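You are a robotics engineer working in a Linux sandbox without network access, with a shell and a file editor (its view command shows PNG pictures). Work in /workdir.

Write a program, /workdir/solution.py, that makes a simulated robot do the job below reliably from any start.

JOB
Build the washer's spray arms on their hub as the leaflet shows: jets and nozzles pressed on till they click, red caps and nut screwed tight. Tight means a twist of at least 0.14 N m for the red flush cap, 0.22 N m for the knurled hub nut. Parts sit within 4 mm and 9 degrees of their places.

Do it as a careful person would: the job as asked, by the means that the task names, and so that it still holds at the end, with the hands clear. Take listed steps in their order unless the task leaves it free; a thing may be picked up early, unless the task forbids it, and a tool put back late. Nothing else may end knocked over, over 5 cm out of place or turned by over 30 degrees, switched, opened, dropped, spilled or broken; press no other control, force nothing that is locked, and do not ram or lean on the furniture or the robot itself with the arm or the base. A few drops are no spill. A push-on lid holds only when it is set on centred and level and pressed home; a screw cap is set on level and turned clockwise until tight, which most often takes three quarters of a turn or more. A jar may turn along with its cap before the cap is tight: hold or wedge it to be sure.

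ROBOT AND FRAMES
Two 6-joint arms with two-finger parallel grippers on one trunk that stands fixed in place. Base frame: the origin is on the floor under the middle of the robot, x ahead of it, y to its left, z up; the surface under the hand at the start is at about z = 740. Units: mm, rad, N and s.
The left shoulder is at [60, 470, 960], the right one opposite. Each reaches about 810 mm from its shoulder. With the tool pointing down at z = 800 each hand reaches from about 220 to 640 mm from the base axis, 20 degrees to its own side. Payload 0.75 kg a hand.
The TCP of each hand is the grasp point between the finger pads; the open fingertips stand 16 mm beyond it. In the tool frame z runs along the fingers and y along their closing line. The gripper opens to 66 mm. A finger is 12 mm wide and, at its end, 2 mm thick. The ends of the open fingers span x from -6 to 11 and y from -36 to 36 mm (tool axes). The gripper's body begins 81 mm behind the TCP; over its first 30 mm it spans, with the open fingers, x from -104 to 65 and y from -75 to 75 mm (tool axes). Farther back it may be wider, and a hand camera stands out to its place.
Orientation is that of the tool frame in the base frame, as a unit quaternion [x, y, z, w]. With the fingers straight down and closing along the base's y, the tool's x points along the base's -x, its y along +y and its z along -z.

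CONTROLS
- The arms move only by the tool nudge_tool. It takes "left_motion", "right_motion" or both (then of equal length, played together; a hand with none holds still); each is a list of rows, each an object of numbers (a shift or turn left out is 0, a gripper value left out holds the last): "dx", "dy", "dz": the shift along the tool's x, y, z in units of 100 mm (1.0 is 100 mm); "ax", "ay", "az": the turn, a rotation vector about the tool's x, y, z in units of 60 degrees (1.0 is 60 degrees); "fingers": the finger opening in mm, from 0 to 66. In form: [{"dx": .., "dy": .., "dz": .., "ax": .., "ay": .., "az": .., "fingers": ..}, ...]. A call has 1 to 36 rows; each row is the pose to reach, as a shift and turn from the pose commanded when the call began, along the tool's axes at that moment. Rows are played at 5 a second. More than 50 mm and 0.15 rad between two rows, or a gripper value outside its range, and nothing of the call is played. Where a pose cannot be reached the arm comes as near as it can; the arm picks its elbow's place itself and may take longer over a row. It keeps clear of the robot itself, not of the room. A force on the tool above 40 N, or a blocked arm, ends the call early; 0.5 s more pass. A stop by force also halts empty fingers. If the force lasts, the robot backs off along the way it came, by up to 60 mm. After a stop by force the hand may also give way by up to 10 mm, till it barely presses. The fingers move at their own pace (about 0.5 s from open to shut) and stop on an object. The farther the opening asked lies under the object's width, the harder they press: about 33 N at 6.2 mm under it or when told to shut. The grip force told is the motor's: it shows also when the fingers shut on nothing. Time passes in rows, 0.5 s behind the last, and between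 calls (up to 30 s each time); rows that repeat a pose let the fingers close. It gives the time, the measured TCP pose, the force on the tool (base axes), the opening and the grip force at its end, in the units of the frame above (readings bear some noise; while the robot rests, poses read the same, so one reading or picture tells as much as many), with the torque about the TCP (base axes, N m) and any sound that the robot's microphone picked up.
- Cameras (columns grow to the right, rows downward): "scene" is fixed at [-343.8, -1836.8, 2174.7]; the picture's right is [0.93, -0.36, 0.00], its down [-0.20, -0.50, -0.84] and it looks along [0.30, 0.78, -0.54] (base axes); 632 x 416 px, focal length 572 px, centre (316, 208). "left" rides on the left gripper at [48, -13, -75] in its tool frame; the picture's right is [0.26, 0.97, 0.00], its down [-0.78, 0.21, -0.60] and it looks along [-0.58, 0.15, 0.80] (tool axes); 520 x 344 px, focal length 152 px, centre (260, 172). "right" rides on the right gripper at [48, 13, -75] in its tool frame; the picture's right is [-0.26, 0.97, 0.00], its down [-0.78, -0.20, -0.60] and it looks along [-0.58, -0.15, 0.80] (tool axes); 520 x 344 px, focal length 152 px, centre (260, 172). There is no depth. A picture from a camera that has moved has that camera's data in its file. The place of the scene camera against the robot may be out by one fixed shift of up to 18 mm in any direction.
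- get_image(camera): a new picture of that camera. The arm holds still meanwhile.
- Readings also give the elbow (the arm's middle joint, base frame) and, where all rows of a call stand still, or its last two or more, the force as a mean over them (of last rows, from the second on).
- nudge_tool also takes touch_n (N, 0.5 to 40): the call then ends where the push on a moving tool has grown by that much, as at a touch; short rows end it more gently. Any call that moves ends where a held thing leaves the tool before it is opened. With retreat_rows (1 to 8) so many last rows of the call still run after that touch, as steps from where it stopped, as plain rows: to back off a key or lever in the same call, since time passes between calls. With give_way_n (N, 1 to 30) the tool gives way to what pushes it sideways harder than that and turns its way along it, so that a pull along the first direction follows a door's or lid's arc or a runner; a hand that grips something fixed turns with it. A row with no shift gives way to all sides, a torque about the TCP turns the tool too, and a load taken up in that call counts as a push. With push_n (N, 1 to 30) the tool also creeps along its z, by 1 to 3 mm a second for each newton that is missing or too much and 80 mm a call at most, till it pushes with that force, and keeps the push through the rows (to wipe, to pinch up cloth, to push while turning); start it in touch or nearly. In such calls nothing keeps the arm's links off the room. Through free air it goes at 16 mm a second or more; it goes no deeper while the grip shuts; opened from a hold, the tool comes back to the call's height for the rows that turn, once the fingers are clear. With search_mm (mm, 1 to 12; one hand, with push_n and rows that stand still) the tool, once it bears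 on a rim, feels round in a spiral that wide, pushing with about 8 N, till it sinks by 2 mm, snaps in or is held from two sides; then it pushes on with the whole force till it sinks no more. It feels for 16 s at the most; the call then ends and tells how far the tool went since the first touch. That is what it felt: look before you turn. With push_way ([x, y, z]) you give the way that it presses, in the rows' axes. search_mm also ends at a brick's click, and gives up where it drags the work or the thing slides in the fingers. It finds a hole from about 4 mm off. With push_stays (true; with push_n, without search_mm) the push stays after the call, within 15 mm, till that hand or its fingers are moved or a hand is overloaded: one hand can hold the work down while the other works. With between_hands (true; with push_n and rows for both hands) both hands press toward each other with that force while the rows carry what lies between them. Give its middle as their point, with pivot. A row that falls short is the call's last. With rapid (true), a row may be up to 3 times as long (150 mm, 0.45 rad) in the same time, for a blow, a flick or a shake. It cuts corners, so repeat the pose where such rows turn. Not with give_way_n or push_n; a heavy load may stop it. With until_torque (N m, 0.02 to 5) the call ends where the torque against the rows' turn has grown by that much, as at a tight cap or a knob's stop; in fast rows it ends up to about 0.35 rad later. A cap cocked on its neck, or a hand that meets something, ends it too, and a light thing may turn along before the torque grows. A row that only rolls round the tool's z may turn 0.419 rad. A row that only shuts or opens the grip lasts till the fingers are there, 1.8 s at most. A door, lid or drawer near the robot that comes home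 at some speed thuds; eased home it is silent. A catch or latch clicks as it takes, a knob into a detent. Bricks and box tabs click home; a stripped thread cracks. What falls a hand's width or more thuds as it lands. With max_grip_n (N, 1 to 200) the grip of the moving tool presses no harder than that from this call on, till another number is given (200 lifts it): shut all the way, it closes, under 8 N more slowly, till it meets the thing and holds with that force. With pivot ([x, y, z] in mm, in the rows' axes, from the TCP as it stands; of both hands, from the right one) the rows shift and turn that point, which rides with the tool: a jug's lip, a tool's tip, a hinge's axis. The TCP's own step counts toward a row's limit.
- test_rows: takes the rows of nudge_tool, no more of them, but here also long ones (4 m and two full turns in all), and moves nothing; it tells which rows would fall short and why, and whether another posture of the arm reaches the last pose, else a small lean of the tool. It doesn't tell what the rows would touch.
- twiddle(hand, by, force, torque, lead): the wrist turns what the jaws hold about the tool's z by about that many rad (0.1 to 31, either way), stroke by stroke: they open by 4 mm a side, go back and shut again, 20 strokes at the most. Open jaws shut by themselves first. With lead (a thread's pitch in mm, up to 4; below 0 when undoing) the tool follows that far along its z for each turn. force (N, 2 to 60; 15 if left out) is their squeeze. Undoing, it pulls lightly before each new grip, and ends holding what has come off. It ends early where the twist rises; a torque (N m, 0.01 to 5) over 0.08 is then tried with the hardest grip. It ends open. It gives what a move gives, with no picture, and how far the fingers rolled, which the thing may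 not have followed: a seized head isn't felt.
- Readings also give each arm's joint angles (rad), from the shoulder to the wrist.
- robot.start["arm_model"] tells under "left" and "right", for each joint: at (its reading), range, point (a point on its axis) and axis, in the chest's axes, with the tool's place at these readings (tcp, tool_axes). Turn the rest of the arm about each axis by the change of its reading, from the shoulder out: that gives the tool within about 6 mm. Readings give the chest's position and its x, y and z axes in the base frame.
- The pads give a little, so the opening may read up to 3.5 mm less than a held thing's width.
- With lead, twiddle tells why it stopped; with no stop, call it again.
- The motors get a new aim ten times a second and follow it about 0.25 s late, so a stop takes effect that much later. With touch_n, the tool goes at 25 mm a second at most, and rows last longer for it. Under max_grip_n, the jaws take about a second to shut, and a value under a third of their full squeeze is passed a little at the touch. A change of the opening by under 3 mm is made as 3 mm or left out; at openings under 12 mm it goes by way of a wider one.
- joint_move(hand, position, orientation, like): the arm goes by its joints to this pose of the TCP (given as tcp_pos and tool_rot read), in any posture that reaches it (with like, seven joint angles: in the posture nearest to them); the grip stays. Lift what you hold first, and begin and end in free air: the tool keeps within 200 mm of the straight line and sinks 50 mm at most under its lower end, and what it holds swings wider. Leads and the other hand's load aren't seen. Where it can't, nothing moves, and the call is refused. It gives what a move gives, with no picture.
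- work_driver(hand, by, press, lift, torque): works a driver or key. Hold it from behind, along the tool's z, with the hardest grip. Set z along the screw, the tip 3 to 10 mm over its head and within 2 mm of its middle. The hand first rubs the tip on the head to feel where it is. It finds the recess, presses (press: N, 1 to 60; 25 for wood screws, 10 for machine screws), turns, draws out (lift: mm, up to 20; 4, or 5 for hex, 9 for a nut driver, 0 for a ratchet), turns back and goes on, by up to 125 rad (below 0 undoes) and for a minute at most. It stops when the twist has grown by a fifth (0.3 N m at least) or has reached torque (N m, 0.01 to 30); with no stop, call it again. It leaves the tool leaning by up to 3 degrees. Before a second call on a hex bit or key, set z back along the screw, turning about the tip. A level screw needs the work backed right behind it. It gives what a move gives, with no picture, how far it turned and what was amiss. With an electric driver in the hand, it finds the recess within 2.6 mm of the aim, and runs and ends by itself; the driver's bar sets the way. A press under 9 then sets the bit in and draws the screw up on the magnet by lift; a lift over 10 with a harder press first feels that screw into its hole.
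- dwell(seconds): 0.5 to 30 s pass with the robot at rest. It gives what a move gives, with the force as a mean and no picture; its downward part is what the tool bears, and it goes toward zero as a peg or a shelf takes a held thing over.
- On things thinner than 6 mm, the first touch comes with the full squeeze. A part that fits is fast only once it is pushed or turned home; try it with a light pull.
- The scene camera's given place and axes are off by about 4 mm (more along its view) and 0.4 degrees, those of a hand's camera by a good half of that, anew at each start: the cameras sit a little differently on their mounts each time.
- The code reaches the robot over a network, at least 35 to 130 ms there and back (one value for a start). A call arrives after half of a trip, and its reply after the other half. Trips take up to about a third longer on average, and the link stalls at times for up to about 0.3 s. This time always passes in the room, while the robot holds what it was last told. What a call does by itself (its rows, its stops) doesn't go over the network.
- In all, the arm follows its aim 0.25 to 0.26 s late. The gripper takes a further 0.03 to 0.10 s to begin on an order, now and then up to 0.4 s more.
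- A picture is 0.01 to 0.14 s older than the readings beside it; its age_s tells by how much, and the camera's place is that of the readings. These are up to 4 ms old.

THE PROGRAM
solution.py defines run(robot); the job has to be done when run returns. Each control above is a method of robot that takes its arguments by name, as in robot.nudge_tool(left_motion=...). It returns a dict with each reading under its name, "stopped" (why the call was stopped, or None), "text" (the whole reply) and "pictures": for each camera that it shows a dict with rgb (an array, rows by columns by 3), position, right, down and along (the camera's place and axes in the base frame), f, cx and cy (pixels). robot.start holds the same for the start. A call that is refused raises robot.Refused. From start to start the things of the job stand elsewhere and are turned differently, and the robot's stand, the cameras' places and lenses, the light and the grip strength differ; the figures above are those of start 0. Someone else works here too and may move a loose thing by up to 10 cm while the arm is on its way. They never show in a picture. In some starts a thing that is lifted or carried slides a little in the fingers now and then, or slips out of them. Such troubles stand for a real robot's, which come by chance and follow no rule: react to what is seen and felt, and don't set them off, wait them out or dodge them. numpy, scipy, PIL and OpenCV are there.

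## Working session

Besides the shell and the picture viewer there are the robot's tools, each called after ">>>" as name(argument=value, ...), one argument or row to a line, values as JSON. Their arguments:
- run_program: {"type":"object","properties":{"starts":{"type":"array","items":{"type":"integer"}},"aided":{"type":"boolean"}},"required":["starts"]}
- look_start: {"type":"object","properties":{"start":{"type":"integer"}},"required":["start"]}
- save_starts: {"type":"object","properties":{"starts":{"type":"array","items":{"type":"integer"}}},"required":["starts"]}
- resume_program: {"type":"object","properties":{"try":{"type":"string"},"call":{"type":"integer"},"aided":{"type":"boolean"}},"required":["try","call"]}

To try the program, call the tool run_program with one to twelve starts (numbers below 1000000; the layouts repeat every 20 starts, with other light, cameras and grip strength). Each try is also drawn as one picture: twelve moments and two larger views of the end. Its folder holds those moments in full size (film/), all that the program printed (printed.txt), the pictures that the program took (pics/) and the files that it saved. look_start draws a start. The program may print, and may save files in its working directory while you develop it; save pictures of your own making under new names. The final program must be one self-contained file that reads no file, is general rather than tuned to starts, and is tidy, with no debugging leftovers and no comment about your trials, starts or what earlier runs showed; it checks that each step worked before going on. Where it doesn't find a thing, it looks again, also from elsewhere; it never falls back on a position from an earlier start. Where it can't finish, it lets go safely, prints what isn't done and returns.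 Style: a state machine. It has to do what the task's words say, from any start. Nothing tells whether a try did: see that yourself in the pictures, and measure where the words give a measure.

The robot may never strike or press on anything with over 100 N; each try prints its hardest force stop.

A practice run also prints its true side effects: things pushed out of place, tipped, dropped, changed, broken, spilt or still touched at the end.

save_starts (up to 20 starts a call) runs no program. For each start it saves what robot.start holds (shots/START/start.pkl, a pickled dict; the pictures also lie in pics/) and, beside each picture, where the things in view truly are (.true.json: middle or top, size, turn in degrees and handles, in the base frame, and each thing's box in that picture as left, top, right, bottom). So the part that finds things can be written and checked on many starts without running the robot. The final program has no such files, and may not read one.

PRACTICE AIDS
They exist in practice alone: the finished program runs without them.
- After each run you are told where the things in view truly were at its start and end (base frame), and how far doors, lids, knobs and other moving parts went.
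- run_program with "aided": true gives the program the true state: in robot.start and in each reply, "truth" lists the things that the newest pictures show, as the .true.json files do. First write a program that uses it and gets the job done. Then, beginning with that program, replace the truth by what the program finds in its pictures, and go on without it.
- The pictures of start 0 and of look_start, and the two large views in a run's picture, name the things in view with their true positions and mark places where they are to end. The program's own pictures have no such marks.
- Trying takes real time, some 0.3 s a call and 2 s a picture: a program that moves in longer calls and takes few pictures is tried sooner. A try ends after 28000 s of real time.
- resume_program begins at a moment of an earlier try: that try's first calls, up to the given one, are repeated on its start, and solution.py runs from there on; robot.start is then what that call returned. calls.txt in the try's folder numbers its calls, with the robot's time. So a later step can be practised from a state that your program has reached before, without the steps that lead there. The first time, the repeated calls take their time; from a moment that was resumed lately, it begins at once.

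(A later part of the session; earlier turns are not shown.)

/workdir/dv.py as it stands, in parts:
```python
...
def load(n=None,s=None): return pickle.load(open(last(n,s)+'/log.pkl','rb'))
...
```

```bash
cd /workdir && cat dv.py vis0.py ba.py ba2.py fing.py lay.py cal1.py
```

```text
import sys,pickle,glob
exec(open('/workdir/src/a_kin.py').read())
from mont import mont
np.set_printoptions(precision=2, suppress=True, linewidth=170)
def last(n=None,s=None):
    d=sorted(glob.glob('/workdir/runs/%s_start%s'%('%03d'%n if n else '*','*' if s is None else s)))[-1]; return d
def load(n=None,s=None): return pickle.load(open(last(n,s)+'/log.pkl','rb'))
MOUNT0={1:np.array([-1.48,-0.44,-1.66]),-1:np.array([4.35,0.28,-4.46])}
def mount(side):
    al=np.array([-.578,.1535*side,.8015]); ri=np.array([.257*side,.9665,0]); ri/=np.linalg.norm(ri); al-=ri*(al@ri); al/=np.linalg.norm(al)
    return np.array([48.2,-12.1*side,-74.6]),np.array([ri,np.cross(al,ri),al]).T
def campose0(p):
    a,R=p['pose']; m,C=mount(p['side']); return a+R@(m+MOUNT0[p['side']]),R@C
def prj(pos,C,P,f=152.4):
    d=(P-pos)@C; return d[...,:2]/d[...,2:]*f+[260,172]
def orth(rgb,pos,C,o,ex,ey,nx,ny,res,grid=10):
    a=np.arange(-nx,nx+1e-6,res); b=np.arange(ny,-ny-1e-6,-res); A,B=np.meshgrid(a,b)
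    X=np.array(o)+A[...,None]*np.array(ex)+B[...,None]*np.array(ey); uv=prj(pos,C,X)-0.5
    im=cv2.remap(rgb,uv[...,0].astype('f4'),uv[...,1].astype('f4'),cv2.INTER_CUBIC)
    if grid:
        for g in np.arange(-400,401,grid):
            for h in np.arange(-400,401,grid):
                if abs(g)<=nx and abs(h)<=ny: cv2.circle(im,(int(round((g+nx)/res)),int(round((ny-h)/res))),2 if g%50==0 and h%50==0 else 1,(255,0,0) if g%50==0 and h%50==0 else (0,255,255),-1)
    return im
from cal2 import *
from mont import mont
def lathe(profile,n=48):
    a=np.arange(n)*2*np.pi/n
    return np.concatenate([np.c_[r*np.cos(a),r*np.sin(a),np.full(n,z)] for r,z in profile])
def box(a,b,z0,z1): return np.array([(x,y,z) for x in(-a,a) for y in(-b,b) for z in(z0,z1)],float)
def hull_samples(pos,C,X,gap=2.0):
    d=(X-pos)@C
    if d[:,2].min()<15: return None
    uv=prj(pos,C,X); i=cv2.convexHull(uv.astype('f4'),clockwise=False,returnPoints=False)[:,0]; j=np.roll(i,-1)
    e=uv[j]-uv[i]; L=np.linalg.norm(e,axis=1); s=np.r_[0,np.cumsum(L)]
    t=np.arange(gap/2,s[-1],gap); k=np.searchsorted(s,t,side='right')-1; f=(t-s[k])/L[k]
    n=np.c_[e[k,1],-e[k,0]]/L[k,None]
    u=uv[i[k]]+f[:,None]*e[k]
    n*=np.sign(((u-u.mean(0))*n).sum())
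    keep=(L[k]<6)|((f*L[k]>2)&((1-f)*L[k]>2))
    return u[keep],n[keep],np.c_[i[k],j[k]][keep],f[keep]
def find(img,u,n,reach):
    ts=np.arange(-reach-1.5,reach+1.6,0.5); tg=np.c_[-n[:,1],n[:,0]]
    pr=0
    for s in(-1,0,1):
        p=(u+s*tg)[:,None]+ts[None,:,None]*n[:,None]-0.5
        pr=pr+cv2.remap(img,p[...,0].astype('f4'),p[...,1].astype('f4'),cv2.INTER_LINEAR,borderMode=cv2.BORDER_REPLICATE)/3
    g=pr[:,:-4]-pr[:,4:]; t=ts[2:-2]
    k=np.argmax(g[:,1:-1]*np.exp(-0.5*(t[1:-1]/reach)**2),1)+1; r=np.arange(len(u))
    for _ in range(2):
        k=np.clip(k+(g[r,k+1]>g[r,k])-(g[r,k-1]>g[r,k]).astype(int),1,len(t)-2)
    a,b,c=g[r,k-1],g[r,k],g[r,k+1]
    ok=(b>=a)&(b>=c)
    off=t[k]+0.25*(a-c)/np.minimum(a-2*b+c,-1e-6)
    return off,np.where(ok,b,0)
def feats(rgb):
    f=cv2.GaussianBlur(rgb.astype('f4'),(0,0),0.6); t=np.median(f[:110].reshape(-1,3),0); f=f/t
    return f
W={'dark':(-1/3,-1/3,-1/3),'blue jet':(-1,0,1),'red flush cap':(1,-1,0),'yellow nozzle':(.6,.4,-1),'green spacer':(-.7,1,-.3)}
def fingermask(rgb):
    f=feats(rgb).mean(2); m=(f<0.42).astype('u1'); m=cv2.morphologyEx(m,cv2.MORPH_OPEN,np.ones((3,3)))
    return m
from vis0 import *
import sys
MOUNT=pickle.load(open('v/mounts.pkl','rb'))
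def mount(side):
    al=np.array([-.578,.1535*side,.8015]); ri=np.array([.257*side,.9665,0]); ri/=np.linalg.norm(ri); al-=ri*(al@ri); al/=np.linalg.norm(al)
    return np.array([48.2,-12.1*side,-74.6]),np.array([ri,np.cross(al,ri),al]).T
def motorq(p):
    pos,C=mount(p['side']); R=p['C']@C.T; t=p['position']-R@pos
    q=p['q'].copy()
    # refine q so that fk matches the camera's data
    def r(q):
        a,B=fk(p['side'],q); return np.r_[a+B@pos-p['position'],Rot.from_matrix(B@R.T).as_rotvec()*300,(q-p['q'])*50]
    return least_squares(r,q).x
def fmask(p,m):
    pos,C=mount(p['side']); M=np.zeros((344,520),'u1')
    for sg in(-1,1):
        for body in([(8.6,2.4,16),(8.6,0,16),(-1,0,16),(21,28,-44),(21,0,-44),(-26,5,-55),(-26,28,-55)],[(x,y,z) for x,z in((19,-38),(26,-45),(29,-52),(24,-62),(-20,-62)) for y in(0,26)]):
            X=np.array(body,float); X[:,1]=sg*(X[:,1]+p['open']/2)
            u=prj(pos+m,C,X); cv2.fillConvexPoly(M,cv2.convexHull(np.round(u-.5).astype('i4')),1)
    M[250:]=1
    return cv2.dilate(M,np.ones((9,9)))
def shapes(g):
    return {'plate':box(g[0],g[0],0,g[1]),
     'blue jet':lathe([(g[2],0),(g[2],g[3]),(g[2]*g[4],15.5),(g[5],18)]),
     'yellow nozzle':lathe([(g[6],0),(g[6],g[7]),(g[8],17)]),
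     'red flush cap':lathe([(g[9],0),(g[9],g[10]),(g[9]-1,16)]),
     'green spacer':lathe([(g[11],0),(g[11],26)])}
G0=np.array([55,8,9.4,12,0.78,3.5,7.8,12,4,14,15,17.])
def cam(p,x,e=0):
    t=p['tau']; dq=x[:6]+x[6:12]*t+e
    a,R=fk(p['side'],p['qm']+dq); pos,C=mount(p['side'])
    return a+R@(pos+p['m']+x[12:15]),R@Rot.from_rotvec(x[15:18]).as_matrix()@C
def edge(u,n,ij,f): return ((u[ij[:,0]]*(1-f)+u[ij[:,1]]*f)*n).sum(1)
def run(s,hub,extra=(),free_e=0):
    P=pickle.load(open(f'v/cal{s}b.pkl','rb'))
    T={(t['name'],tuple(t['centre'])):t for p in P for t in p['truth'] if t['name'] in W}
    objs=[['plate',np.array([*hub,0.])]]+[[n,np.array([c[0],c[1],0.])] for n,c in T]
    X={}
    for side in(1,-1):
        c=[p for p in P if p['side']==side][0]['cal']; X[side]=np.r_[c[:12],c[12:15]-MOUNT[(s,side)],c[15:18]]
    for p in P:
        p['qm']=motorq(p); p['tau']=grav(p['side'],p['q']); p['m']=MOUNT[(s,p['side'])]; p['f']=feats(p['rgb']); p['mask']=fmask(p,p['m']); p['e']=np.zeros(6)
    g=G0.copy(); sig=np.r_[[0.04]*6,[1e-6,.004,.004,.02,.02,1e-6],[.3]*3,[.003]*3]
    def place(o,S): return S[o[0]]@Rz(o[1][2]).T+[o[1][0],o[1][1],740]
    for it,reach in enumerate((4,3,3,2,2,2,1.5)):
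        S=shapes(g)
        for p in P:
            pos,C=cam(p,X[p['side']],p['e']); p['o']=[]
            for oi,o in enumerate(objs):
                h=hull_samples(pos,C,place(o,S),2.5)
                if h is None: continue
                u,n,ij,f=h; ok=(u[:,0]>4)&(u[:,0]<516)&(u[:,1]>4)&(u[:,1]<340); u,n,ij,f=u[ok],n[ok],ij[ok],f[ok]
                if len(u)<6: continue
                ok=p['mask'][u[:,1].astype(int),u[:,0].astype(int)]==0; u,n,ij,f=u[ok],n[ok],ij[ok],f[ok]
                if len(u)<6: continue
                off,st=find(p['f']@np.array(W['dark' if oi==0 else o[0]],'f4'),u,n,reach if oi==0 else min(reach,3)); ok=st>(0.25 if oi==0 else 0.12)
                if ok.mean()>0.6: p['o'].append((oi,(n[ok],ij[ok],f[ok,None]),((u+off[:,None]*n)*n).sum(1)[ok]))
        def pres(p,x,e,S,ob):
            pos,C=cam(p,x,e)
            return np.concatenate([edge(prj(pos,C,place(ob[oi],S)),*n)-d for oi,n,d in p['o']]+[np.zeros(0)])
        no=len(objs); N=36+12+3*no+6*len(P); H=np.zeros((N,N)); b=np.zeros(N); allr=[]
        Sg=[shapes(g+1e-3*np.eye(12)[k]) for k in range(12)]
        for pi,p in enumerate(P):
            x=X[p['side']]; r=pres(p,x,p['e'],S,objs); p['r']=r
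            if not len(r): continue
            J=np.zeros((len(r),N)); o0=0 if p['side']==1 else 18
            for k in range(18): J[:,o0+k]=(pres(p,x+1e-5*np.eye(18)[k],p['e'],S,objs)-r)/1e-5
            for k in range(12): J[:,36+k]=(pres(p,x,p['e'],Sg[k],objs)-r)/1e-3
            idx=np.concatenate([[oi]*len(d) for oi,n,d in p['o']]).astype(int)
            for k in range(3):
                J[np.arange(len(r)),48+3*idx+k]=(pres(p,x,p['e'],S,[[o[0],o[1]+1e-4*np.eye(3)[k]] for o in objs])-r)/1e-4
            J[:,48+3*no+6*pi:][:,:6]=J[:,o0:o0+6]
            w=1/(1+(r/(reach/3))**2)/0.4**2; H+=J.T@(J*w[:,None]); b+=J.T@(w*r); allr.append(r)
        cur=np.r_[X[1],X[-1],g-G0,np.concatenate([o[1]*[0,0,1] for o in objs]),np.concatenate([p['e'] for p in P])]
        sg=np.r_[sig,sig,[1 if it>1 else 1e-3]*12,[5,5,.02],[5,5,1e-5]*(no-1),[free_e+1e-6]*(6*len(P))]
        d=-np.linalg.solve(H+np.diag(1/sg**2),b+cur/sg**2)
        X[1]=X[1]+d[:18]; X[-1]=X[-1]+d[18:36]; g=g+d[36:48]
        for i,o in enumerate(objs): o[1]=o[1]+d[48+3*i:51+3*i]
        for i,p in enumerate(P): p['e']=p['e']+d[48+3*no+6*i:][:6]
    r=np.concatenate(allr); print(s,'n',len(r),'med',np.median(abs(r)).round(3),'g',g,'hub',objs[0][1]*[1,1,57.3])
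    for sd in(1,-1): print('  off',np.degrees(X[sd][:6]),'comp',X[sd][7:11]*1e3,'m',X[sd][12:15],np.degrees(X[sd][15:]))
    print('  parts-truth',np.array([o[1][:2]-c[:2] for o,(n,c) in zip(objs[1:],T)]).T)
    return P,X,objs,g
if __name__=='__main__':
    for s,hub in((0,(470,100)),(9,(470,-5)),(15,(520,-5))):
        for fe in(0,0.004):
            P,X,objs,g=run(s,hub,free_e=fe)
        E=np.array([p['e'] for p in P if len(p['r'])>150]); print('  e std mrad',E.std(0)*1e3,len(E))
        for p in P: p.pop('f')
        pickle.dump((P,X,objs,g),open(f'v/ba{s}.pkl','wb'))
from ba import *
import ba
# linearised per-picture information, with parts fixed near the truth; compare error models
def prepare(s):
    P,X,objs,g=pickle.load(open(f'v/ba{s}.pkl','rb')); S=shapes(g); no=len(objs)
    T=list({(t['name'],tuple(t['centre'])):t for p in P for t in p['truth'] if t['name'] in W})
    place=lambda o:S[o[0]]@Rz(o[1][2]).T+[o[1][0],o[1][1],740]
    out=[]
    for p in P:
        if sum(len(d) for _,_,d in p['o'])<40: continue
        pos,C=cam(p,X[p['side']],p['e'])
        def f(v,ob=objs): return np.concatenate([edge(prj(pos+v[:3],Rot.from_rotvec(v[3:]).as_matrix()@C,place(ob[oi])),*n)-d for oi,n,d in p['o']])
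        r=f(np.zeros(6)); J=np.zeros((len(r),6+3*no)); idx=np.concatenate([[oi]*len(d) for oi,n,d in p['o']]).astype(int)
        for k in range(6): J[:,k]=(f(1e-5*np.eye(6)[k])-r)/1e-5
        for k in range(3): J[np.arange(len(r)),6+3*idx+k]=(f(np.zeros(6),[[o[0],o[1]+1e-4*np.eye(3)[k]] for o in objs])-r)/1e-4
        w=np.sqrt(1/(1+(r/.5)**2))/0.5
        Q,Rr=np.linalg.qr(J*w[:,None]); out.append(dict(p=p,pos=pos,C=C,A=Rr,b=Q.T@(r*w)))
    d0=np.array([[0,0,-objs[0][1][2]]]+[[c[0]-o[1][0],c[1]-o[1][1],0] for o,(n,c) in zip(objs[1:],T)])
    return out,d0,objs
def model(p,x):
    side=p['side']; t=p['tau']; qc=ik(side,p['cp'],p['cR']); dirn=np.tanh((qc-p['qm']+[0,.019,.008,0,0,0])/0.003)
    q=p['qm']+x[:6]+x[6:12]*t+x[18:24]*np.tanh(t/0.05)+x[24:30]*dirn+x[39:45]*(p['qm']-[.6,.3,1.6,0,.9,0])
    R0=Rot.from_rotvec([x[33],x[34],0]).as_matrix()@Rz(-side*q[0]); R1=R0@Ry(q[1]); a=np.array([60,470.*side,960])+x[30:33]+R1@(UP*(1+x[35]/300))
    R2=R1@Ry(q[2]); a=a+R2[:,2]*(FORE+x[36]); R=R2@Rz(-side*q[3])@Ry(q[4])@Rz(-side*q[5]); a=a+R[:,2]*(HAND+x[37])
    pos,C=mount(side)
    return a+R@(pos+p['m']+x[12:15]),R@Rot.from_rotvec(x[15:18]).as_matrix()@C
base=np.full(45,1e-7); base[:6]=.04; base[12:15]=.3; base[15:18]=.004
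def var(**k):
    s=base.copy()
    if k.get('comp'): s[7:11]=[.004,.004,.02,.02]
    if k.get('play'): s[21:23]=.005
    if k.get('dirn'): s[24:30]=.005
    if k.get('sh'): s[30:33]=5
    if k.get('tilt'): s[33:35]=.01
    if k.get('len'): s[35:38]=3
    if k.get('gain'): s[39:45]=.02
    return s
for s in(0,9,15):
    D,d0,objs=prepare(s); no=len(objs)
    for name in('','comp','comp sh','comp sh tilt','comp sh len','comp sh dirn','comp sh play','comp sh gain','comp sh tilt len dirn play gain'):
        sg=var(**{k:1 for k in name.split()}); so=np.array([[20,20,1e-5]]+[[.35,.35,1e-5]]*(no-1))
        def res(z):
            X={1:z[:45]*sg,-1:z[45:90]*sg}; o=(z[90:].reshape(-1,3)*so+d0).ravel(); rr=[]
            for d in D:
                pos,C=model(d['p'],X[d['p']['side']]); v=np.r_[pos-d['pos'],Rot.from_matrix(C@d['C'].T).as_rotvec(),o]; rr.append(d['A']@v+d['b'])
            return np.concatenate(rr+[z])
        z=np.zeros(90+3*no); act=np.where(np.r_[sg,sg,so.ravel()]>2e-5)[0]
        for it in range(2):
            r=res(z); J=np.array([(res(z+1e-3*np.eye(len(z))[k])-r)/1e-3 for k in act]).T; z[act]-=np.linalg.lstsq(J,r,rcond=None)[0]
        print(s,name,round((res(z)**2).sum()),'hub',objs[0][1][:2]+z[90:92]*20)
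        if name=='comp sh' or len(name)>20:
            for x in(z[:45]*sg,z[45:90]*sg): print('    off',np.degrees(x[:6]),'comp',x[7:11]*1e3,'sh',x[30:33],*(['play',x[21:23]*1e3,'dirn',x[24:30]*1e3,'tilt',x[33:35]*1e3,'len',x[35:38],'gain',x[39:45]*1e3] if len(name)>20 else []))
from vis0 import *
# fit finger silhouette lines over many cameras
pics=[]
for s in range(20):
    d=pickle.load(open(f'shots/{s}/start.pkl','rb'))
    for n,sd in(('left',1),('right',-1)):
        pics.append(dict(rgb=d['pictures'][n]['rgb'],side=sd,open=66,cam=(s,sd)))
P=pickle.load(open('runs/007_start0/pics.pkl','rb'))
for k,p in P.items():
    if k[0]=='f' and 30<p['open']<60: pics.append(dict(rgb=p['rgb'],side=p['side'],open=p['open'],cam=(0,p['side'])))
def mount(side):
    al=np.array([-.578,.1535*side,.8015]); ri=np.array([.257*side,.9665,0]); ri/=np.linalg.norm(ri); al-=ri*(al@ri); al/=np.linalg.norm(al)
    return np.array([48.2,-12.1*side,-74.6]),np.array([ri,np.cross(al,ri),al]).T
# lines: outer (A'->K), tip (A->B), inner (B->H)
g0=np.array([6,2,16, 14,13,-20, 6,0,16, -6,0,16, -20,0,-40.])
def lines(g):
    g=g.reshape(-1,3); return [(g[0],g[1],0.1,0.8),(g[2],g[3],0.25,0.75),(g[3],g[4],0.05,0.8)]
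cams=sorted({p['cam'] for p in pics})
def samples(p,g,m):
    pos,C=mount(p['side']); out=[]
    for sg in(-1,1):
        tr=lambda v: np.array([v[0],sg*(v[1]+p['open']/2),v[2]])
        cen=prj(pos+m,C,tr([0,3,-5]))
        for li,(a,b,f0,f1) in enumerate(lines(g)):
            ua,ub=prj(pos+m,C,tr(a)),prj(pos+m,C,tr(b)); e=(ub-ua)/np.linalg.norm(ub-ua); n=np.array([e[1],-e[0]]); n*=np.sign(n@(ua-cen))
            out.append((ua,ub,n,f0,f1))
    return out
g=g0.copy(); M={c:np.zeros(3) for c in cams}
for p in pics: p['img']=-feats(p['rgb']).mean(2)
for it,reach in enumerate((10,7,5,3,2,2)):
    for p in pics:
        p['e']=[]
        for ua,ub,n,f0,f1 in samples(p,g,M[p['cam']]):
            f=np.linspace(f0,f1,max(3,int(np.linalg.norm(ub-ua)*(f1-f0)/4))); u=ua+f[:,None]*(ub-ua); nn=np.tile(n,(len(f),1))
            off,st=find(p['img'],u,nn,reach); p['e'].append((u+off[:,None]*nn)[st>0.15])
    def pres(p,g,m): return np.concatenate([(e-ua)@n for (ua,ub,n,_,_),e in zip(samples(p,g,m),p['e'])])
    free=[0,1,3,4,6,9,12,13]
    def unpack(x):
        gg=g0.copy(); gg[free]=x[:len(free)]; return gg,dict(zip(cams,x[len(free):].reshape(-1,3)))
    def res(x):
        gg,MM=unpack(x); return np.concatenate([pres(p,gg,MM[p['cam']]) for p in pics]+[x[len(free):]/2*0.5,(gg-g0)*0.05])
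    from scipy.sparse import lil_matrix
    x0=np.r_[g[free],np.concatenate([M[c] for c in cams])]; S=lil_matrix((len(res(x0)),len(x0))); S[:,:len(free)]=1; i=0
    for p in pics:
        n=sum(map(len,p['e'])); j=len(free)+3*cams.index(p['cam']); S[i:i+n,j:j+3]=1; i+=n
    for j in range(3*len(cams)): S[i+j,len(free)+j]=1
    r=least_squares(res,x0,jac_sparsity=S,loss='soft_l1',f_scale=0.5,max_nfev=15); g,M=unpack(r.x)
    print(reach,np.median(abs(r.fun)),g)
A=np.array([M[c] for c in cams]); print(A.mean(0),A.std(0),abs(A).max(0)); print(M[(0,1)],M[(0,-1)],M[(9,1)],M[(9,-1)],M[(15,1)],M[(15,-1)])
pickle.dump(M,open('v/mounts.pkl','wb'))
ims=[]
for p in pics[:4]+pics[-4:]:
    im=cv2.resize(p['rgb'],None,fx=3,fy=3,interpolation=cv2.INTER_CUBIC)
    for ua,ub,n,_,_ in samples(p,g,M[p['cam']]): cv2.line(im,tuple((ua*3).astype(int)),tuple((ub*3).astype(int)),(255,0,0),1)
    ims.append(im[300:700,480:1080])
mont(ims,4,'v/a.png',0.8)
import json,glob
for s in range(20):
    d={}
    for c in ['scene','left','right']:
        for t in json.load(open(f'shots/{s}/pics/000_{c}.true.json'))['things']:
            d[(t['name'],tuple(t['centre']))]=t
    out={}
    for (n,c),t in d.items():
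        out.setdefault(n,[]).append((int(c[0]),int(c[1]))+((int(t['yaw']),) if 'arm' in n else ())+(('T',t['tilt']) if t['tilt'] else ()))
    print(s,' '.join(f"{n.split()[-1] if 'arm' not in n else n.split()[1]}:{v}" for n,v in out.items()).replace(', ',','))
from kin import *; import pickle, cv2, sys
from scipy.optimize import least_squares
from geo import proj
def blobs(rgb):
    f=rgb.astype('f4'); r,g,b=f[...,0],f[...,1],f[...,2]; s=r+g+b+30
    out={}
    for n,m in (('blue jet',(b-r)/s>0.12),('red flush cap',(r-g)/s>0.25),('yellow nozzle',((g-b)/s>0.17)&((r-g)/s<0.2)&(r>g)),('green spacer',(g-r)/s>0.1)):
        if n=='green spacer': m&=(g>b*1.2)
        if n=='blue jet': m&=(b>g*1.2)
        k,lab,st,c=cv2.connectedComponentsWithStats(m.astype('u1'))
        out[n]=[(c[i]+0.5,st[i,4]) for i in range(1,k) if st[i,4]>12]
    return out

def prj(pos,C,P,f=152.4):
    d=(P-pos)@C; return d[...,:2]/d[...,2:]*f+[260,172]
def load(path):
    P=pickle.load(open(path,'rb'))
    T={(t['name'],tuple(t['centre'])):t for p in P for t in p['truth'] if t['name'] in('blue jet','red flush cap','yellow nozzle')}
    for p in P:
        B=blobs(p['rgb']); C=np.array([p['right'],p['down'],p['along']]).T; U,_,V=np.linalg.svd(C); C=U@V; p['C']=C; pos=p['position']
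        cand=[]
        for (n,c),t in T.items():
            X=np.array(c,float); d=(X-pos)@C
            if d[2]<40: continue
            u=prj(pos,C,X); A=t['size'][0]*t['size'][2]*(152.4/d[2])**2*np.linalg.norm(d)/d[2]
            for b,a in B[n]:
                if np.linalg.norm(b-u)<35 and 0.7*A<a<2.2*A and 8<b[0]<512 and 8<b[1]<336: cand.append((X,b))
        p['obs']=[]
        if len(cand)<4: continue
        X=np.array([c[0] for c in cand]);Y=np.array([c[1] for c in cand])
        def res(x): return (prj(pos+x[:3],Rot.from_rotvec(x[3:]).as_matrix()@C,X)-Y)
        best=None
        for i in range(len(cand)):
            x=np.zeros(6)
            x=least_squares(lambda x:np.r_[res(x)[i],x[:3]/10,x[3:]/0.05],x).x
            for sc in (4,1.5):
                x=least_squares(lambda x:np.r_[res(x).ravel()/sc,x[:3]/30,x[3:]/0.15],x,loss='cauchy').x
            e=np.linalg.norm(res(x),axis=1); sc=np.exp(-e**2/2).sum()
            if best is None or sc>best[0]: best=(sc,x,e)
        ok=best[2]<1.5
        if ok.sum()>=4: p['obs']=list(zip(X[ok],Y[ok])); p['x']=best[1]
    return P
if __name__=='__main__':
  for s in (0,9,15):
    P=load(f'runs/006_start{s}/pics.pkl')
    pickle.dump(P,open(f'v/cal{s}.pkl','wb'))
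    print(s,[len(p['obs']) for p in P])
    if s==0:
      for p in P:
        if len(p['obs'])>4:
            x=p['x']; dR=Rot.from_rotvec(x[3:]).as_matrix()
            tcp=p['position']+x[:3]+dR@(p['tcp']-p['position'])
            print(p['side'],p['q'],'dcam',x[:3],'dtcp',tcp-p['tcp'],'rot tool',np.degrees(p['R'].T@x[3:]))
```

View /workdir/start0/pics/000_scene.png

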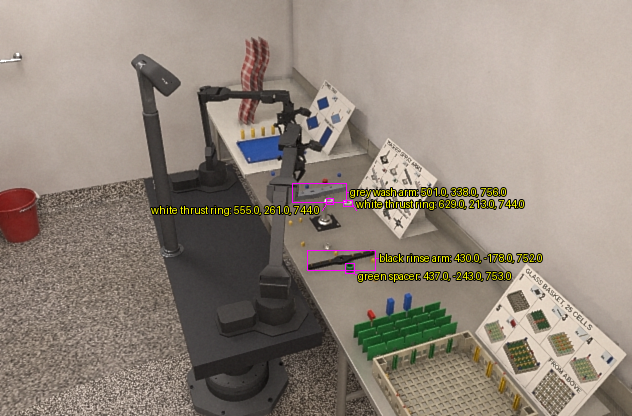

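```bash
cd /workdir && python3 lay.py; cat mont.py; python3 - <<'E'
import pickle
d=pickle.load(open('/workdir/shots/0/start.pkl','rb'))
print(d.keys())
import json
print(json.load(open('/workdir/shots/0/pics/000_left.true.json')))
for s in range(20):
    d=pickle.load(open(f'/workdir/shots/{s}/start.pkl','rb'))
    print(s,d['left_tcp_pos'],d['right_tcp_pos'],d['chest position'])
E
```

```text
0 wash:[(501,338,1)] rinse:[(430,-178,0)] spacer:[(437,-243)] ring:[(555,261),(629,213)] jet:[(385,593),(502,415),(695,466),(390,462)] cap:[(331,469),(604,432)] nozzle:[(425,-129),(321,-24),(548,-225),(323,143),(372,148)]
1 wash:[(437,307,-1)] rinse:[(460,-231,-14)] spacer:[(306,-10)] ring:[(601,-19),(269,162)] jet:[(522,157),(365,196),(360,399),(302,429)] cap:[(603,376),(406,506)] nozzle:[(285,-174),(405,-342),(290,-429),(437,146)] nut:[(307,94)]
2 wash:[(462,221,5)] rinse:[(443,-259,-14)] spacer:[(385,142)] ring:[(464,398),(616,135)] jet:[(474,-172),(389,362),(436,298),(411,55)] cap:[(528,77),(547,345)] nozzle:[(311,-390),(361,-37),(355,-100),(386,-154)] nut:[(365,-365)]
3 wash:[(531,257,-6)] rinse:[(456,-233,178)] spacer:[(400,-137)] ring:[(659,-65),(448,141)] jet:[(611,113),(541,112),(552,54),(412,371)] cap:[(609,40),(322,263)] nozzle:[(455,-289),(449,-334),(641,-405),(331,-397),(526,-166)]
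4 wash:[(470,245,0)] rinse:[(480,-429,-40)] spacer:[(478,-155)] ring:[(358,-108),(277,149)] jet:[(367,19),(423,184),(473,476),(359,-45)] cap:[(371,402),(628,359)] nozzle:[(514,-233),(624,71),(372,-239),(553,-264),(636,-210)]
5 wash:[(490,195,0)] rinse:[(466,-279,-1)] spacer:[(573,-32)] ring:[(362,-36),(409,343)] jet:[(375,76),(331,307),(304,61)] cap:[(360,29),(587,297)] nozzle:[(654,-52),(514,-388),(557,-137),(332,-341),(614,-396),(341,-155)]
6 wash:[(520,195,0)] rinse:[(454,-433,74)] spacer:[(540,95)] ring:[(634,-93),(376,58)] jet:[(425,348),(550,257),(435,105),(482,299)] cap:[(418,272),(587,341)] nozzle:[(428,-94),(408,-171),(497,-242),(561,-209)] nut:[(485,-185)]
7 wash:[(458,342,0)] rinse:[(613,-238,99)] spacer:[(501,-7)] ring:[(564,194),(595,124)] jet:[(463,486),(382,103),(368,285),(417,409)] cap:[(510,483),(630,417)] nozzle:[(292,194),(341,-81),(395,-114),(399,-30)] nut:[(526,-166)]
8 wash:[(557,400,-5)] rinse:[(603,-274,1)] spacer:[(543,83)] ring:[(595,0),(332,-15)] jet:[(342,41),(598,174),(291,102),(427,296)] cap:[(458,75),(508,145)] nozzle:[(455,-202),(312,-368),(328,-231)] nut:[(398,-188)]
9 wash:[(470,245,0)] rinse:[(479,-257,2)] spacer:[(537,-165)] ring:[(401,338),(532,134)] jet:[(368,44),(581,-63),(585,-21)] cap:[(534,336),(612,55)] nozzle:[(453,-122),(339,-110),(301,-47),(476,91),(534,-328)] nut:[(326,-385)]
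10 wash:[(449,92,2)] rinse:[(587,-626,-20)] spacer:[(587,28)] ring:[(540,-75),(585,-149)] jet:[(632,-245),(676,98),(575,208),(463,203)] cap:[(307,190),(415,183)] nozzle:[(424,-348),(459,-419),(329,-325),(518,-313),(384,-342)]
11 wash:[(500,247,3)] rinse:[(453,-256,8)] spacer:[(314,39)] ring:[(350,318),(504,113)] jet:[(569,180),(609,127)] cap:[(320,422),(543,339)] nozzle:[(484,-141),(424,-388),(437,-189),(726,-232)] nut:[(381,-103)]
12 wash:[(453,224,-8)] rinse:[(470,-290,0)] spacer:[(646,-103)] ring:[(455,-222),(314,-22)] jet:[(423,62),(289,99),(574,145),(372,-36)] cap:[(494,78),(440,373)] nozzle:[(391,-363),(501,-133),(422,-420),(559,-75),(299,-137)]
13 wash:[(449,150,-2)] rinse:[(393,-351,-92)] spacer:[(562,-214)] ring:[(283,58),(359,-105)] jet:[(495,55),(588,229),(541,271),(448,64)] cap:[(552,355),(389,384)] nozzle:[(306,-409),(509,-276),(531,-321)] nut:[(584,-48)]
14 wash:[(485,249,-1)] rinse:[(487,-233,10)] spacer:[(575,-1)] ring:[(418,177),(601,-137)] jet:[(381,350),(537,134),(570,320)] cap:[(335,47),(621,337)] nozzle:[(298,-323),(489,-363),(531,-87)] nut:[(371,-89)]
15 wash:[(520,245,0)] rinse:[(360,-339,-84)] spacer:[(507,-337)] ring:[(433,63),(432,336)] jet:[(693,438),(515,184),(531,331),(363,156)] cap:[(472,440),(536,100)] nozzle:[(388,-154),(400,-41),(623,-79),(515,-228),(515,-178)]
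16 wash:[(512,200,1)] rinse:[(444,-225,-7)] spacer:[(467,-339)] ring:[(441,118),(343,290)] jet:[(640,427),(585,92),(621,272),(350,105)] cap:[(290,418),(431,284)] nozzle:[(312,-80),(301,29),(287,-396)] nut:[(483,-421)]
17 wash:[(506,331,8)] rinse:[(431,-178,1)] spacer:[(369,23)] ring:[(601,12),(489,-105)] jet:[(443,461),(406,212),(541,164),(587,182)] cap:[(497,244),(316,487)] nozzle:[(672,-247),(529,-54),(440,-294),(504,-373),(431,-401)]
18 wash:[(548,318,-1)] rinse:[(580,-216,13)] spacer:[(387,-46)] ring:[(711,229),(368,75)] jet:[(653,125),(367,418),(741,454),(545,379)] cap:[(388,233),(450,479)] nozzle:[(478,-52),(347,-254),(459,-119)] nut:[(454,201)]
19 wash:[(447,299,0)] rinse:[(470,-167,-8)] spacer:[(466,160)] ring:[(556,-37),(590,117)] jet:[(435,513),(289,367),(451,381)] cap:[(319,240),(275,454)] nozzle:[(334,-298),(272,-52),(268,-242),(352,-83),(548,-249),(344,-47)]
from PIL import Image, ImageDraw
import numpy as np
def mont(ims,cols,out,scale=1,labels=None,rot=False):
    ims=[Image.fromarray(i) if isinstance(i,np.ndarray) else i for i in ims]
    if rot: ims=[i.rotate(180) for i in ims]
    w,h=max(i.size[0] for i in ims),max(i.size[1] for i in ims);w=int(w*scale);h=int(h*scale)
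    W=Image.new('RGB',(cols*w,((len(ims)+cols-1)//cols)*h))
    for i,im in enumerate(ims):
        im=im.resize((int(im.size[0]*scale),int(im.size[1]*scale)),Image.BICUBIC)
        if labels: ImageDraw.Draw(im).text((3,3),str(labels[i]),fill=(255,255,0))
        W.paste(im,((i%cols)*w,(i//cols)*h))
    W.save(out)
dict_keys(['stopped', 'text', 'time_s', 'left_tcp_pos', 'left_tool_rot', 'left_force', 'left_wrist_torque', 'left_opening', 'left_finger_force', 'left_joint angles', 'left_elbow', 'right_tcp_pos', 'right_tool_rot', 'right_force', 'right_wrist_torque', 'right_opening', 'right_finger_force', 'right_joint angles', 'right_elbow', 'chest position', 'chest axes', 'pictures', 'arm_model'])
{'time_s': 0.0, 'things': [{'name': 'grey wash arm', 'centre': [501.0, 338.0, 756.0], 'size': [344.0, 52.0, 33.0], 'yaw': 1.0, 'tilt': 0, 'foot_top_z': [740.0, 773.0], 'box': [234, 67, 279, 189]}, {'name': 'black rinse arm', 'centre': [430.0, -178.0, 752.0], 'size': [292.0, 42.0, 24.0], 'yaw': 0.0, 'tilt': 0, 'foot_top_z': [740.0, 764.0], 'box': [0, 0, 50, 110]}, {'name': 'green spacer', 'centre': [437.0, -243.0, 753.0], 'size': [34.0, 34.0, 26.0], 'yaw': -52.0, 'tilt': 0, 'foot_top_z': [740.0, 766.0]}, {'name': 'white thrust ring', 'centre': [555.0, 261.0, 744.0], 'size': [40.0, 40.0, 9.0], 'yaw': 20.0, 'tilt': 0, 'foot_top_z': [740.0, 749.0], 'box': [214, 142, 228, 155]}, {'name': 'white thrust ring', 'centre': [629.0, 213.0, 744.0], 'size': [40.0, 40.0, 9.0], 'yaw': 131.0, 'tilt': 0, 'foot_top_z': [740.0, 749.0], 'box': [195, 159, 209, 171]}, {'name': 'blue jet', 'centre': [385.0, 593.0, 749.0], 'size': [19.0, 19.0, 18.0], 'yaw': 18.0, 'tilt': 0, 'foot_top_z': [740.0, 758.0], 'box': [353, 124, 363, 132]}, {'name': 'blue jet', 'centre': [502.0, 415.0, 749.0], 'size': [19.0, 19.0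, 18.0], 'yaw': 17.0, 'tilt': 0, 'foot_top_z': [740.0, 758.0], 'box': [274, 144, 281, 152]}, {'name': 'blue jet', 'centre': [695.0, 466.0, 749.0], 'size': [19.0, 19.0, 18.0], 'yaw': -66.0, 'tilt': 0, 'foot_top_z': [740.0, 758.0], 'box': [269, 195, 275, 201]}, {'name': 'blue jet', 'centre': [390.0, 462.0, 749.0], 'size': [19.0, 19.0, 18.0], 'yaw': -26.0, 'tilt': 0, 'foot_top_z': [740.0, 758.0], 'box': [307, 110, 317, 119]}, {'name': 'red flush cap', 'centre': [331.0, 469.0, 748.0], 'size': [28.0, 28.0, 16.0], 'yaw': -65.0, 'tilt': 0, 'foot_top_z': [740.0, 756.0], 'box': [320, 82, 335, 97]}, {'name': 'red flush cap', 'centre': [604.0, 432.0, 748.0], 'size': [28.0, 28.0, 16.0], 'yaw': -29.0, 'tilt': 0, 'foot_top_z': [740.0, 756.0], 'box': [267, 172, 276, 181]}, {'name': 'yellow nozzle', 'centre': [425.0, -129.0, 748.0], 'size': [16.0, 16.0, 17.0], 'yaw': 18.0, 'tilt': 0, 'foot_top_z': [740.0, 757.0], 'box': [26, 33, 44, 45]}, {'name': 'yellow nozzle', 'centre': [321.0, -24.0, 748.0], 'size': [16.0, 16.0, 17.0], 'yaw': 177.0, 'tilt': 0, 'foot_top_z': [740.0, 757.0]}, {'name': 'yellow nozzle', 'centre': [548.0, -225.0, 748.0], 'size': [16.0, 16.0, 17.0], 'yaw': -10.0, 'tilt': 0, 'foot_top_z': [740.0, 757.0], 'box': [5, 86, 22, 94]}, {'name': 'yellow nozzle', 'centre': [323.0, 143.0, 748.0], 'size': [16.0, 16.0, 17.0], 'yaw': 46.0, 'tilt': 0, 'foot_top_z': [740.0, 757.0], 'box': [172, 21, 184, 33]}, {'name': 'yellow nozzle', 'centre': [372.0, 148.0, 748.0], 'size': [16.0, 16.0, 17.0], 'yaw': -154.0, 'tilt': 0, 'foot_top_z': [740.0, 757.0], 'box': [175, 54, 186, 64]}]}
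0 [371.6, 327.0, 1061.8] [286.8, -30.0, 1081.4] [0.2, 0.1, 960.0]
1 [331.0, 257.1, 1106.2] [347.1, -60.9, 1017.8] [-0.2, -0.2, 960.0]
2 [329.8, 127.6, 1019.6] [301.5, -185.4, 1095.6] [0.2, -0.1, 960.0]
3 [318.2, 155.6, 1020.1] [344.5, -73.0, 1018.2] [-0.0, -0.1, 959.9]
4 [335.1, 112.3, 1019.5] [322.6, -143.3, 1020.3] [0.0, -0.0, 960.0]
5 [333.9, 115.6, 1019.0] [324.2, -139.8, 1020.2] [0.1, 0.0, 960.0]
6 [392.6, 209.2, 1019.8] [316.8, -156.7, 1020.7] [-0.1, -0.2, 960.1]
7 [303.0, 183.3, 1072.1] [280.7, -65.6, 1084.6] [-0.1, -0.1, 959.9]
8 [310.0, 170.6, 1097.4] [273.8, -92.3, 1074.4] [-0.1, -0.0, 960.0]
9 [262.5, 123.9, 1094.8] [325.8, -135.6, 1019.6] [0.1, 0.1, 960.0]
10 [351.4, 36.9, 1017.9] [322.9, -266.4, 1116.7] [0.1, 0.0, 960.0]
11 [332.1, 120.3, 1019.5] [325.0, -137.8, 1020.1] [-0.1, 0.0, 960.1]
12 [324.9, 141.3, 1061.2] [314.0, -161.5, 1062.4] [-0.0, -0.3, 960.1]
13 [280.7, 68.1, 1045.0] [367.5, -298.1, 1079.6] [0.1, -0.0, 960.1]
14 [280.5, 72.7, 1075.2] [308.0, -174.5, 1078.8] [-0.0, -0.1, 960.2]
15 [416.8, 335.7, 1067.4] [342.5, -82.0, 1019.0] [0.0, 0.0, 959.8]
16 [317.4, 157.0, 1020.4] [263.7, -118.4, 1079.3] [-0.1, 0.1, 959.9]
17 [322.3, 145.5, 1046.0] [335.0, -111.7, 1041.1] [-0.1, 0.0, 960.0]
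18 [269.4, 106.6, 1072.7] [278.3, -75.9, 1079.6] [0.1, 0.0, 960.1]
19 [298.0, 192.8, 1126.1] [337.5, -103.3, 1045.8] [-0.2, -0.1, 959.8]
```

```bash
cd /workdir && df -h . | tail -1; du -sh runs; ls runs/020_start0 runs/020_start0/pics | head -30; head -5 runs/020_start0/calls.txt | cut -c1-250; tail -2 runs/020_start0/calls.txt | cut -c1-250; python3 - <<'E'
import pickle,json
import numpy as np
for s in range(20):
    d=pickle.load(open(f'/workdir/shots/{s}/start.pkl','rb'))
    t=json.load(open(f'/workdir/shots/{s}/pics/000_scene.true.json'))['things']
    print(s,[(round(p['f'],2),p['cx'],p['cy'],p['rgb'].shape[:2]) for k,p in d['pictures'].items()],min(x['foot_top_z'][0] for x in t), d['left_tool_rot'],d['right_tool_rot'])
print(d['pictures']['left'].keys())
E
```

```text
/dev/vda        252G  2.0G   80G   3% /
363M	runs
runs/020_start0:
calls.txt
film
film.png
log.pkl
pics
printed.txt
solution.py

runs/020_start0/pics:
414_right.json
414_right.png
424_right.json
424_right.png
429_right.json
429_right.png
435_right.json
435_right.png
441_right.json
441_right.png
446_right.json
446_right.png
451_right.json
451_right.png
456_right.json
456_right.png
462_right.json
462_right.png
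467_right.json
467_right.png
1 5.6 s nudge_tool
2 6.3 s joint_move
3 7.1 s joint_move
4 12.5 s nudge_tool
5 13.5 s nudge_tool
537 851.4 s nudge_tool
538 851.5 s get_image
0 [(571.5, 316.0, 208.0, (416, 632)), (152.4, 260.0, 172.0, (344, 520)), (152.4, 260.0, 172.0, (344, 520))] 740.0 [0.001, 1.0, 0.005, -0.009] [-0.004, 1.0, -0.01, -0.005]
1 [(571.5, 316.0, 208.0, (416, 632)), (152.4, 260.0, 172.0, (344, 520)), (152.4, 260.0, 172.0, (344, 520))] 740.0 [0.001, 1.0, 0.006, -0.006] [-0.005, 1.0, -0.01, -0.007]
2 [(571.5, 316.0, 208.0, (416, 632)), (152.4, 260.0, 172.0, (344, 520)), (152.4, 260.0, 172.0, (344, 520))] 740.0 [0.002, 1.0, 0.008, -0.006] [-0.002, 1.0, -0.009, -0.007]
3 [(400.2, 316.0, 208.0, (416, 632)), (152.4, 260.0, 172.0, (344, 520)), (152.4, 260.0, 172.0, (344, 520))] 740.0 [0.001, 1.0, 0.008, -0.007] [-0.003, 1.0, -0.01, -0.007]
4 [(458.0, 316.0, 208.0, (416, 632)), (152.4, 260.0, 172.0, (344, 520)), (152.4, 260.0, 172.0, (344, 520))] 740.0 [0.001, 1.0, 0.009, -0.007] [-0.003, 1.0, -0.007, -0.007]
5 [(571.5, 316.0, 208.0, (416, 632)), (152.4, 260.0, 172.0, (344, 520)), (152.4, 260.0, 172.0, (344, 520))] 740.0 [0.003, 1.0, 0.009, -0.007] [-0.002, 1.0, -0.008, -0.007]
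6 [(427.9, 316.0, 208.0, (416, 632)), (152.4, 260.0, 172.0, (344, 520)), (152.4, 260.0, 172.0, (344, 520))] 740.0 [0.002, 1.0, 0.006, -0.009] [-0.004, 1.0, -0.009, -0.006]
7 [(571.5, 316.0, 208.0, (416, 632)), (152.4, 260.0, 172.0, (344, 520)), (152.4, 260.0, 172.0, (344, 520))] 740.0 [0.002, 1.0, 0.008, -0.006] [-0.003, 1.0, -0.01, -0.006]
8 [(571.5, 316.0, 208.0, (416, 632)), (152.4, 260.0, 172.0, (344, 520)), (152.4, 260.0, 172.0, (344, 520))] 740.0 [0.002, 1.0, 0.007, -0.007] [-0.003, 1.0, -0.01, -0.004]
9 [(571.5, 316.0, 208.0, (416, 632)), (152.4, 260.0, 172.0, (344, 520)), (152.4, 260.0, 172.0, (344, 520))] 740.0 [0.001, 1.0, 0.009, -0.005] [-0.002, 1.0, -0.008, -0.007]
10 [(571.5, 316.0, 208.0, (416, 632)), (152.4, 260.0, 172.0, (344, 520)), (152.4, 260.0, 172.0, (344, 520))] 740.0 [0.003, 1.0, 0.009, -0.007] [-0.001, 1.0, -0.007, -0.007]
11 [(571.5, 316.0, 208.0, (416, 632)), (152.4, 260.0, 172.0, (344, 520)), (152.4, 260.0, 172.0, (344, 520))] 740.0 [0.003, 1.0, 0.01, -0.006] [-0.003, 1.0, -0.007, -0.007]
12 [(571.5, 316.0, 208.0, (416, 632)), (152.4, 260.0, 172.0, (344, 520)), (152.4, 260.0, 172.0, (344, 520))] 740.0 [0.002, 1.0, 0.009, -0.007] [-0.003, 1.0, -0.008, -0.007]
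13 [(514.7, 316.0, 208.0, (416, 632)), (152.4, 260.0, 172.0, (344, 520)), (152.4, 260.0, 172.0, (344, 520))] 740.0 [0.001, 1.0, 0.01, -0.007] [-0.001, 1.0, -0.003, -0.009]
14 [(571.5, 316.0, 208.0, (416, 632)), (152.4, 260.0, 172.0, (344, 520)), (152.4, 260.0, 172.0, (344, 520))] 740.0 [0.0, 1.0, 0.01, -0.007] [-0.001, 1.0, -0.007, -0.006]
15 [(441.9, 316.0, 208.0, (416, 632)), (152.4, 260.0, 172.0, (344, 520)), (152.4, 260.0, 172.0, (344, 520))] 740.0 [0.001, 1.0, 0.003, -0.01] [-0.003, 1.0, -0.009, -0.007]
16 [(571.5, 316.0, 208.0, (416, 632)), (152.4, 260.0, 172.0, (344, 520)), (152.4, 260.0, 172.0, (344, 520))] 740.0 [0.001, 1.0, 0.008, -0.007] [-0.003, 1.0, -0.009, -0.006]
17 [(530.0, 316.0, 208.0, (416, 632)), (152.4, 260.0, 172.0, (344, 520)), (152.4, 260.0, 172.0, (344, 520))] 740.0 [0.002, 1.0, 0.008, -0.007] [-0.003, 1.0, -0.009, -0.007]
18 [(571.5, 316.0, 208.0, (416, 632)), (152.4, 260.0, 172.0, (344, 520)), (152.4, 260.0, 172.0, (344, 520))] 740.0 [0.002, 1.0, 0.01, -0.006] [-0.003, 1.0, -0.01, -0.005]
19 [(508.5, 316.0, 208.0, (416, 632)), (152.4, 260.0, 172.0, (344, 520)), (152.4, 260.0, 172.0, (344, 520))] 740.0 [0.001, 1.0, 0.008, -0.006] [-0.003, 1.0, -0.01, -0.007]
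dict_keys(['position', 'right', 'down', 'along', 'f', 'cx', 'cy', 'age_s', 'rgb'])
```

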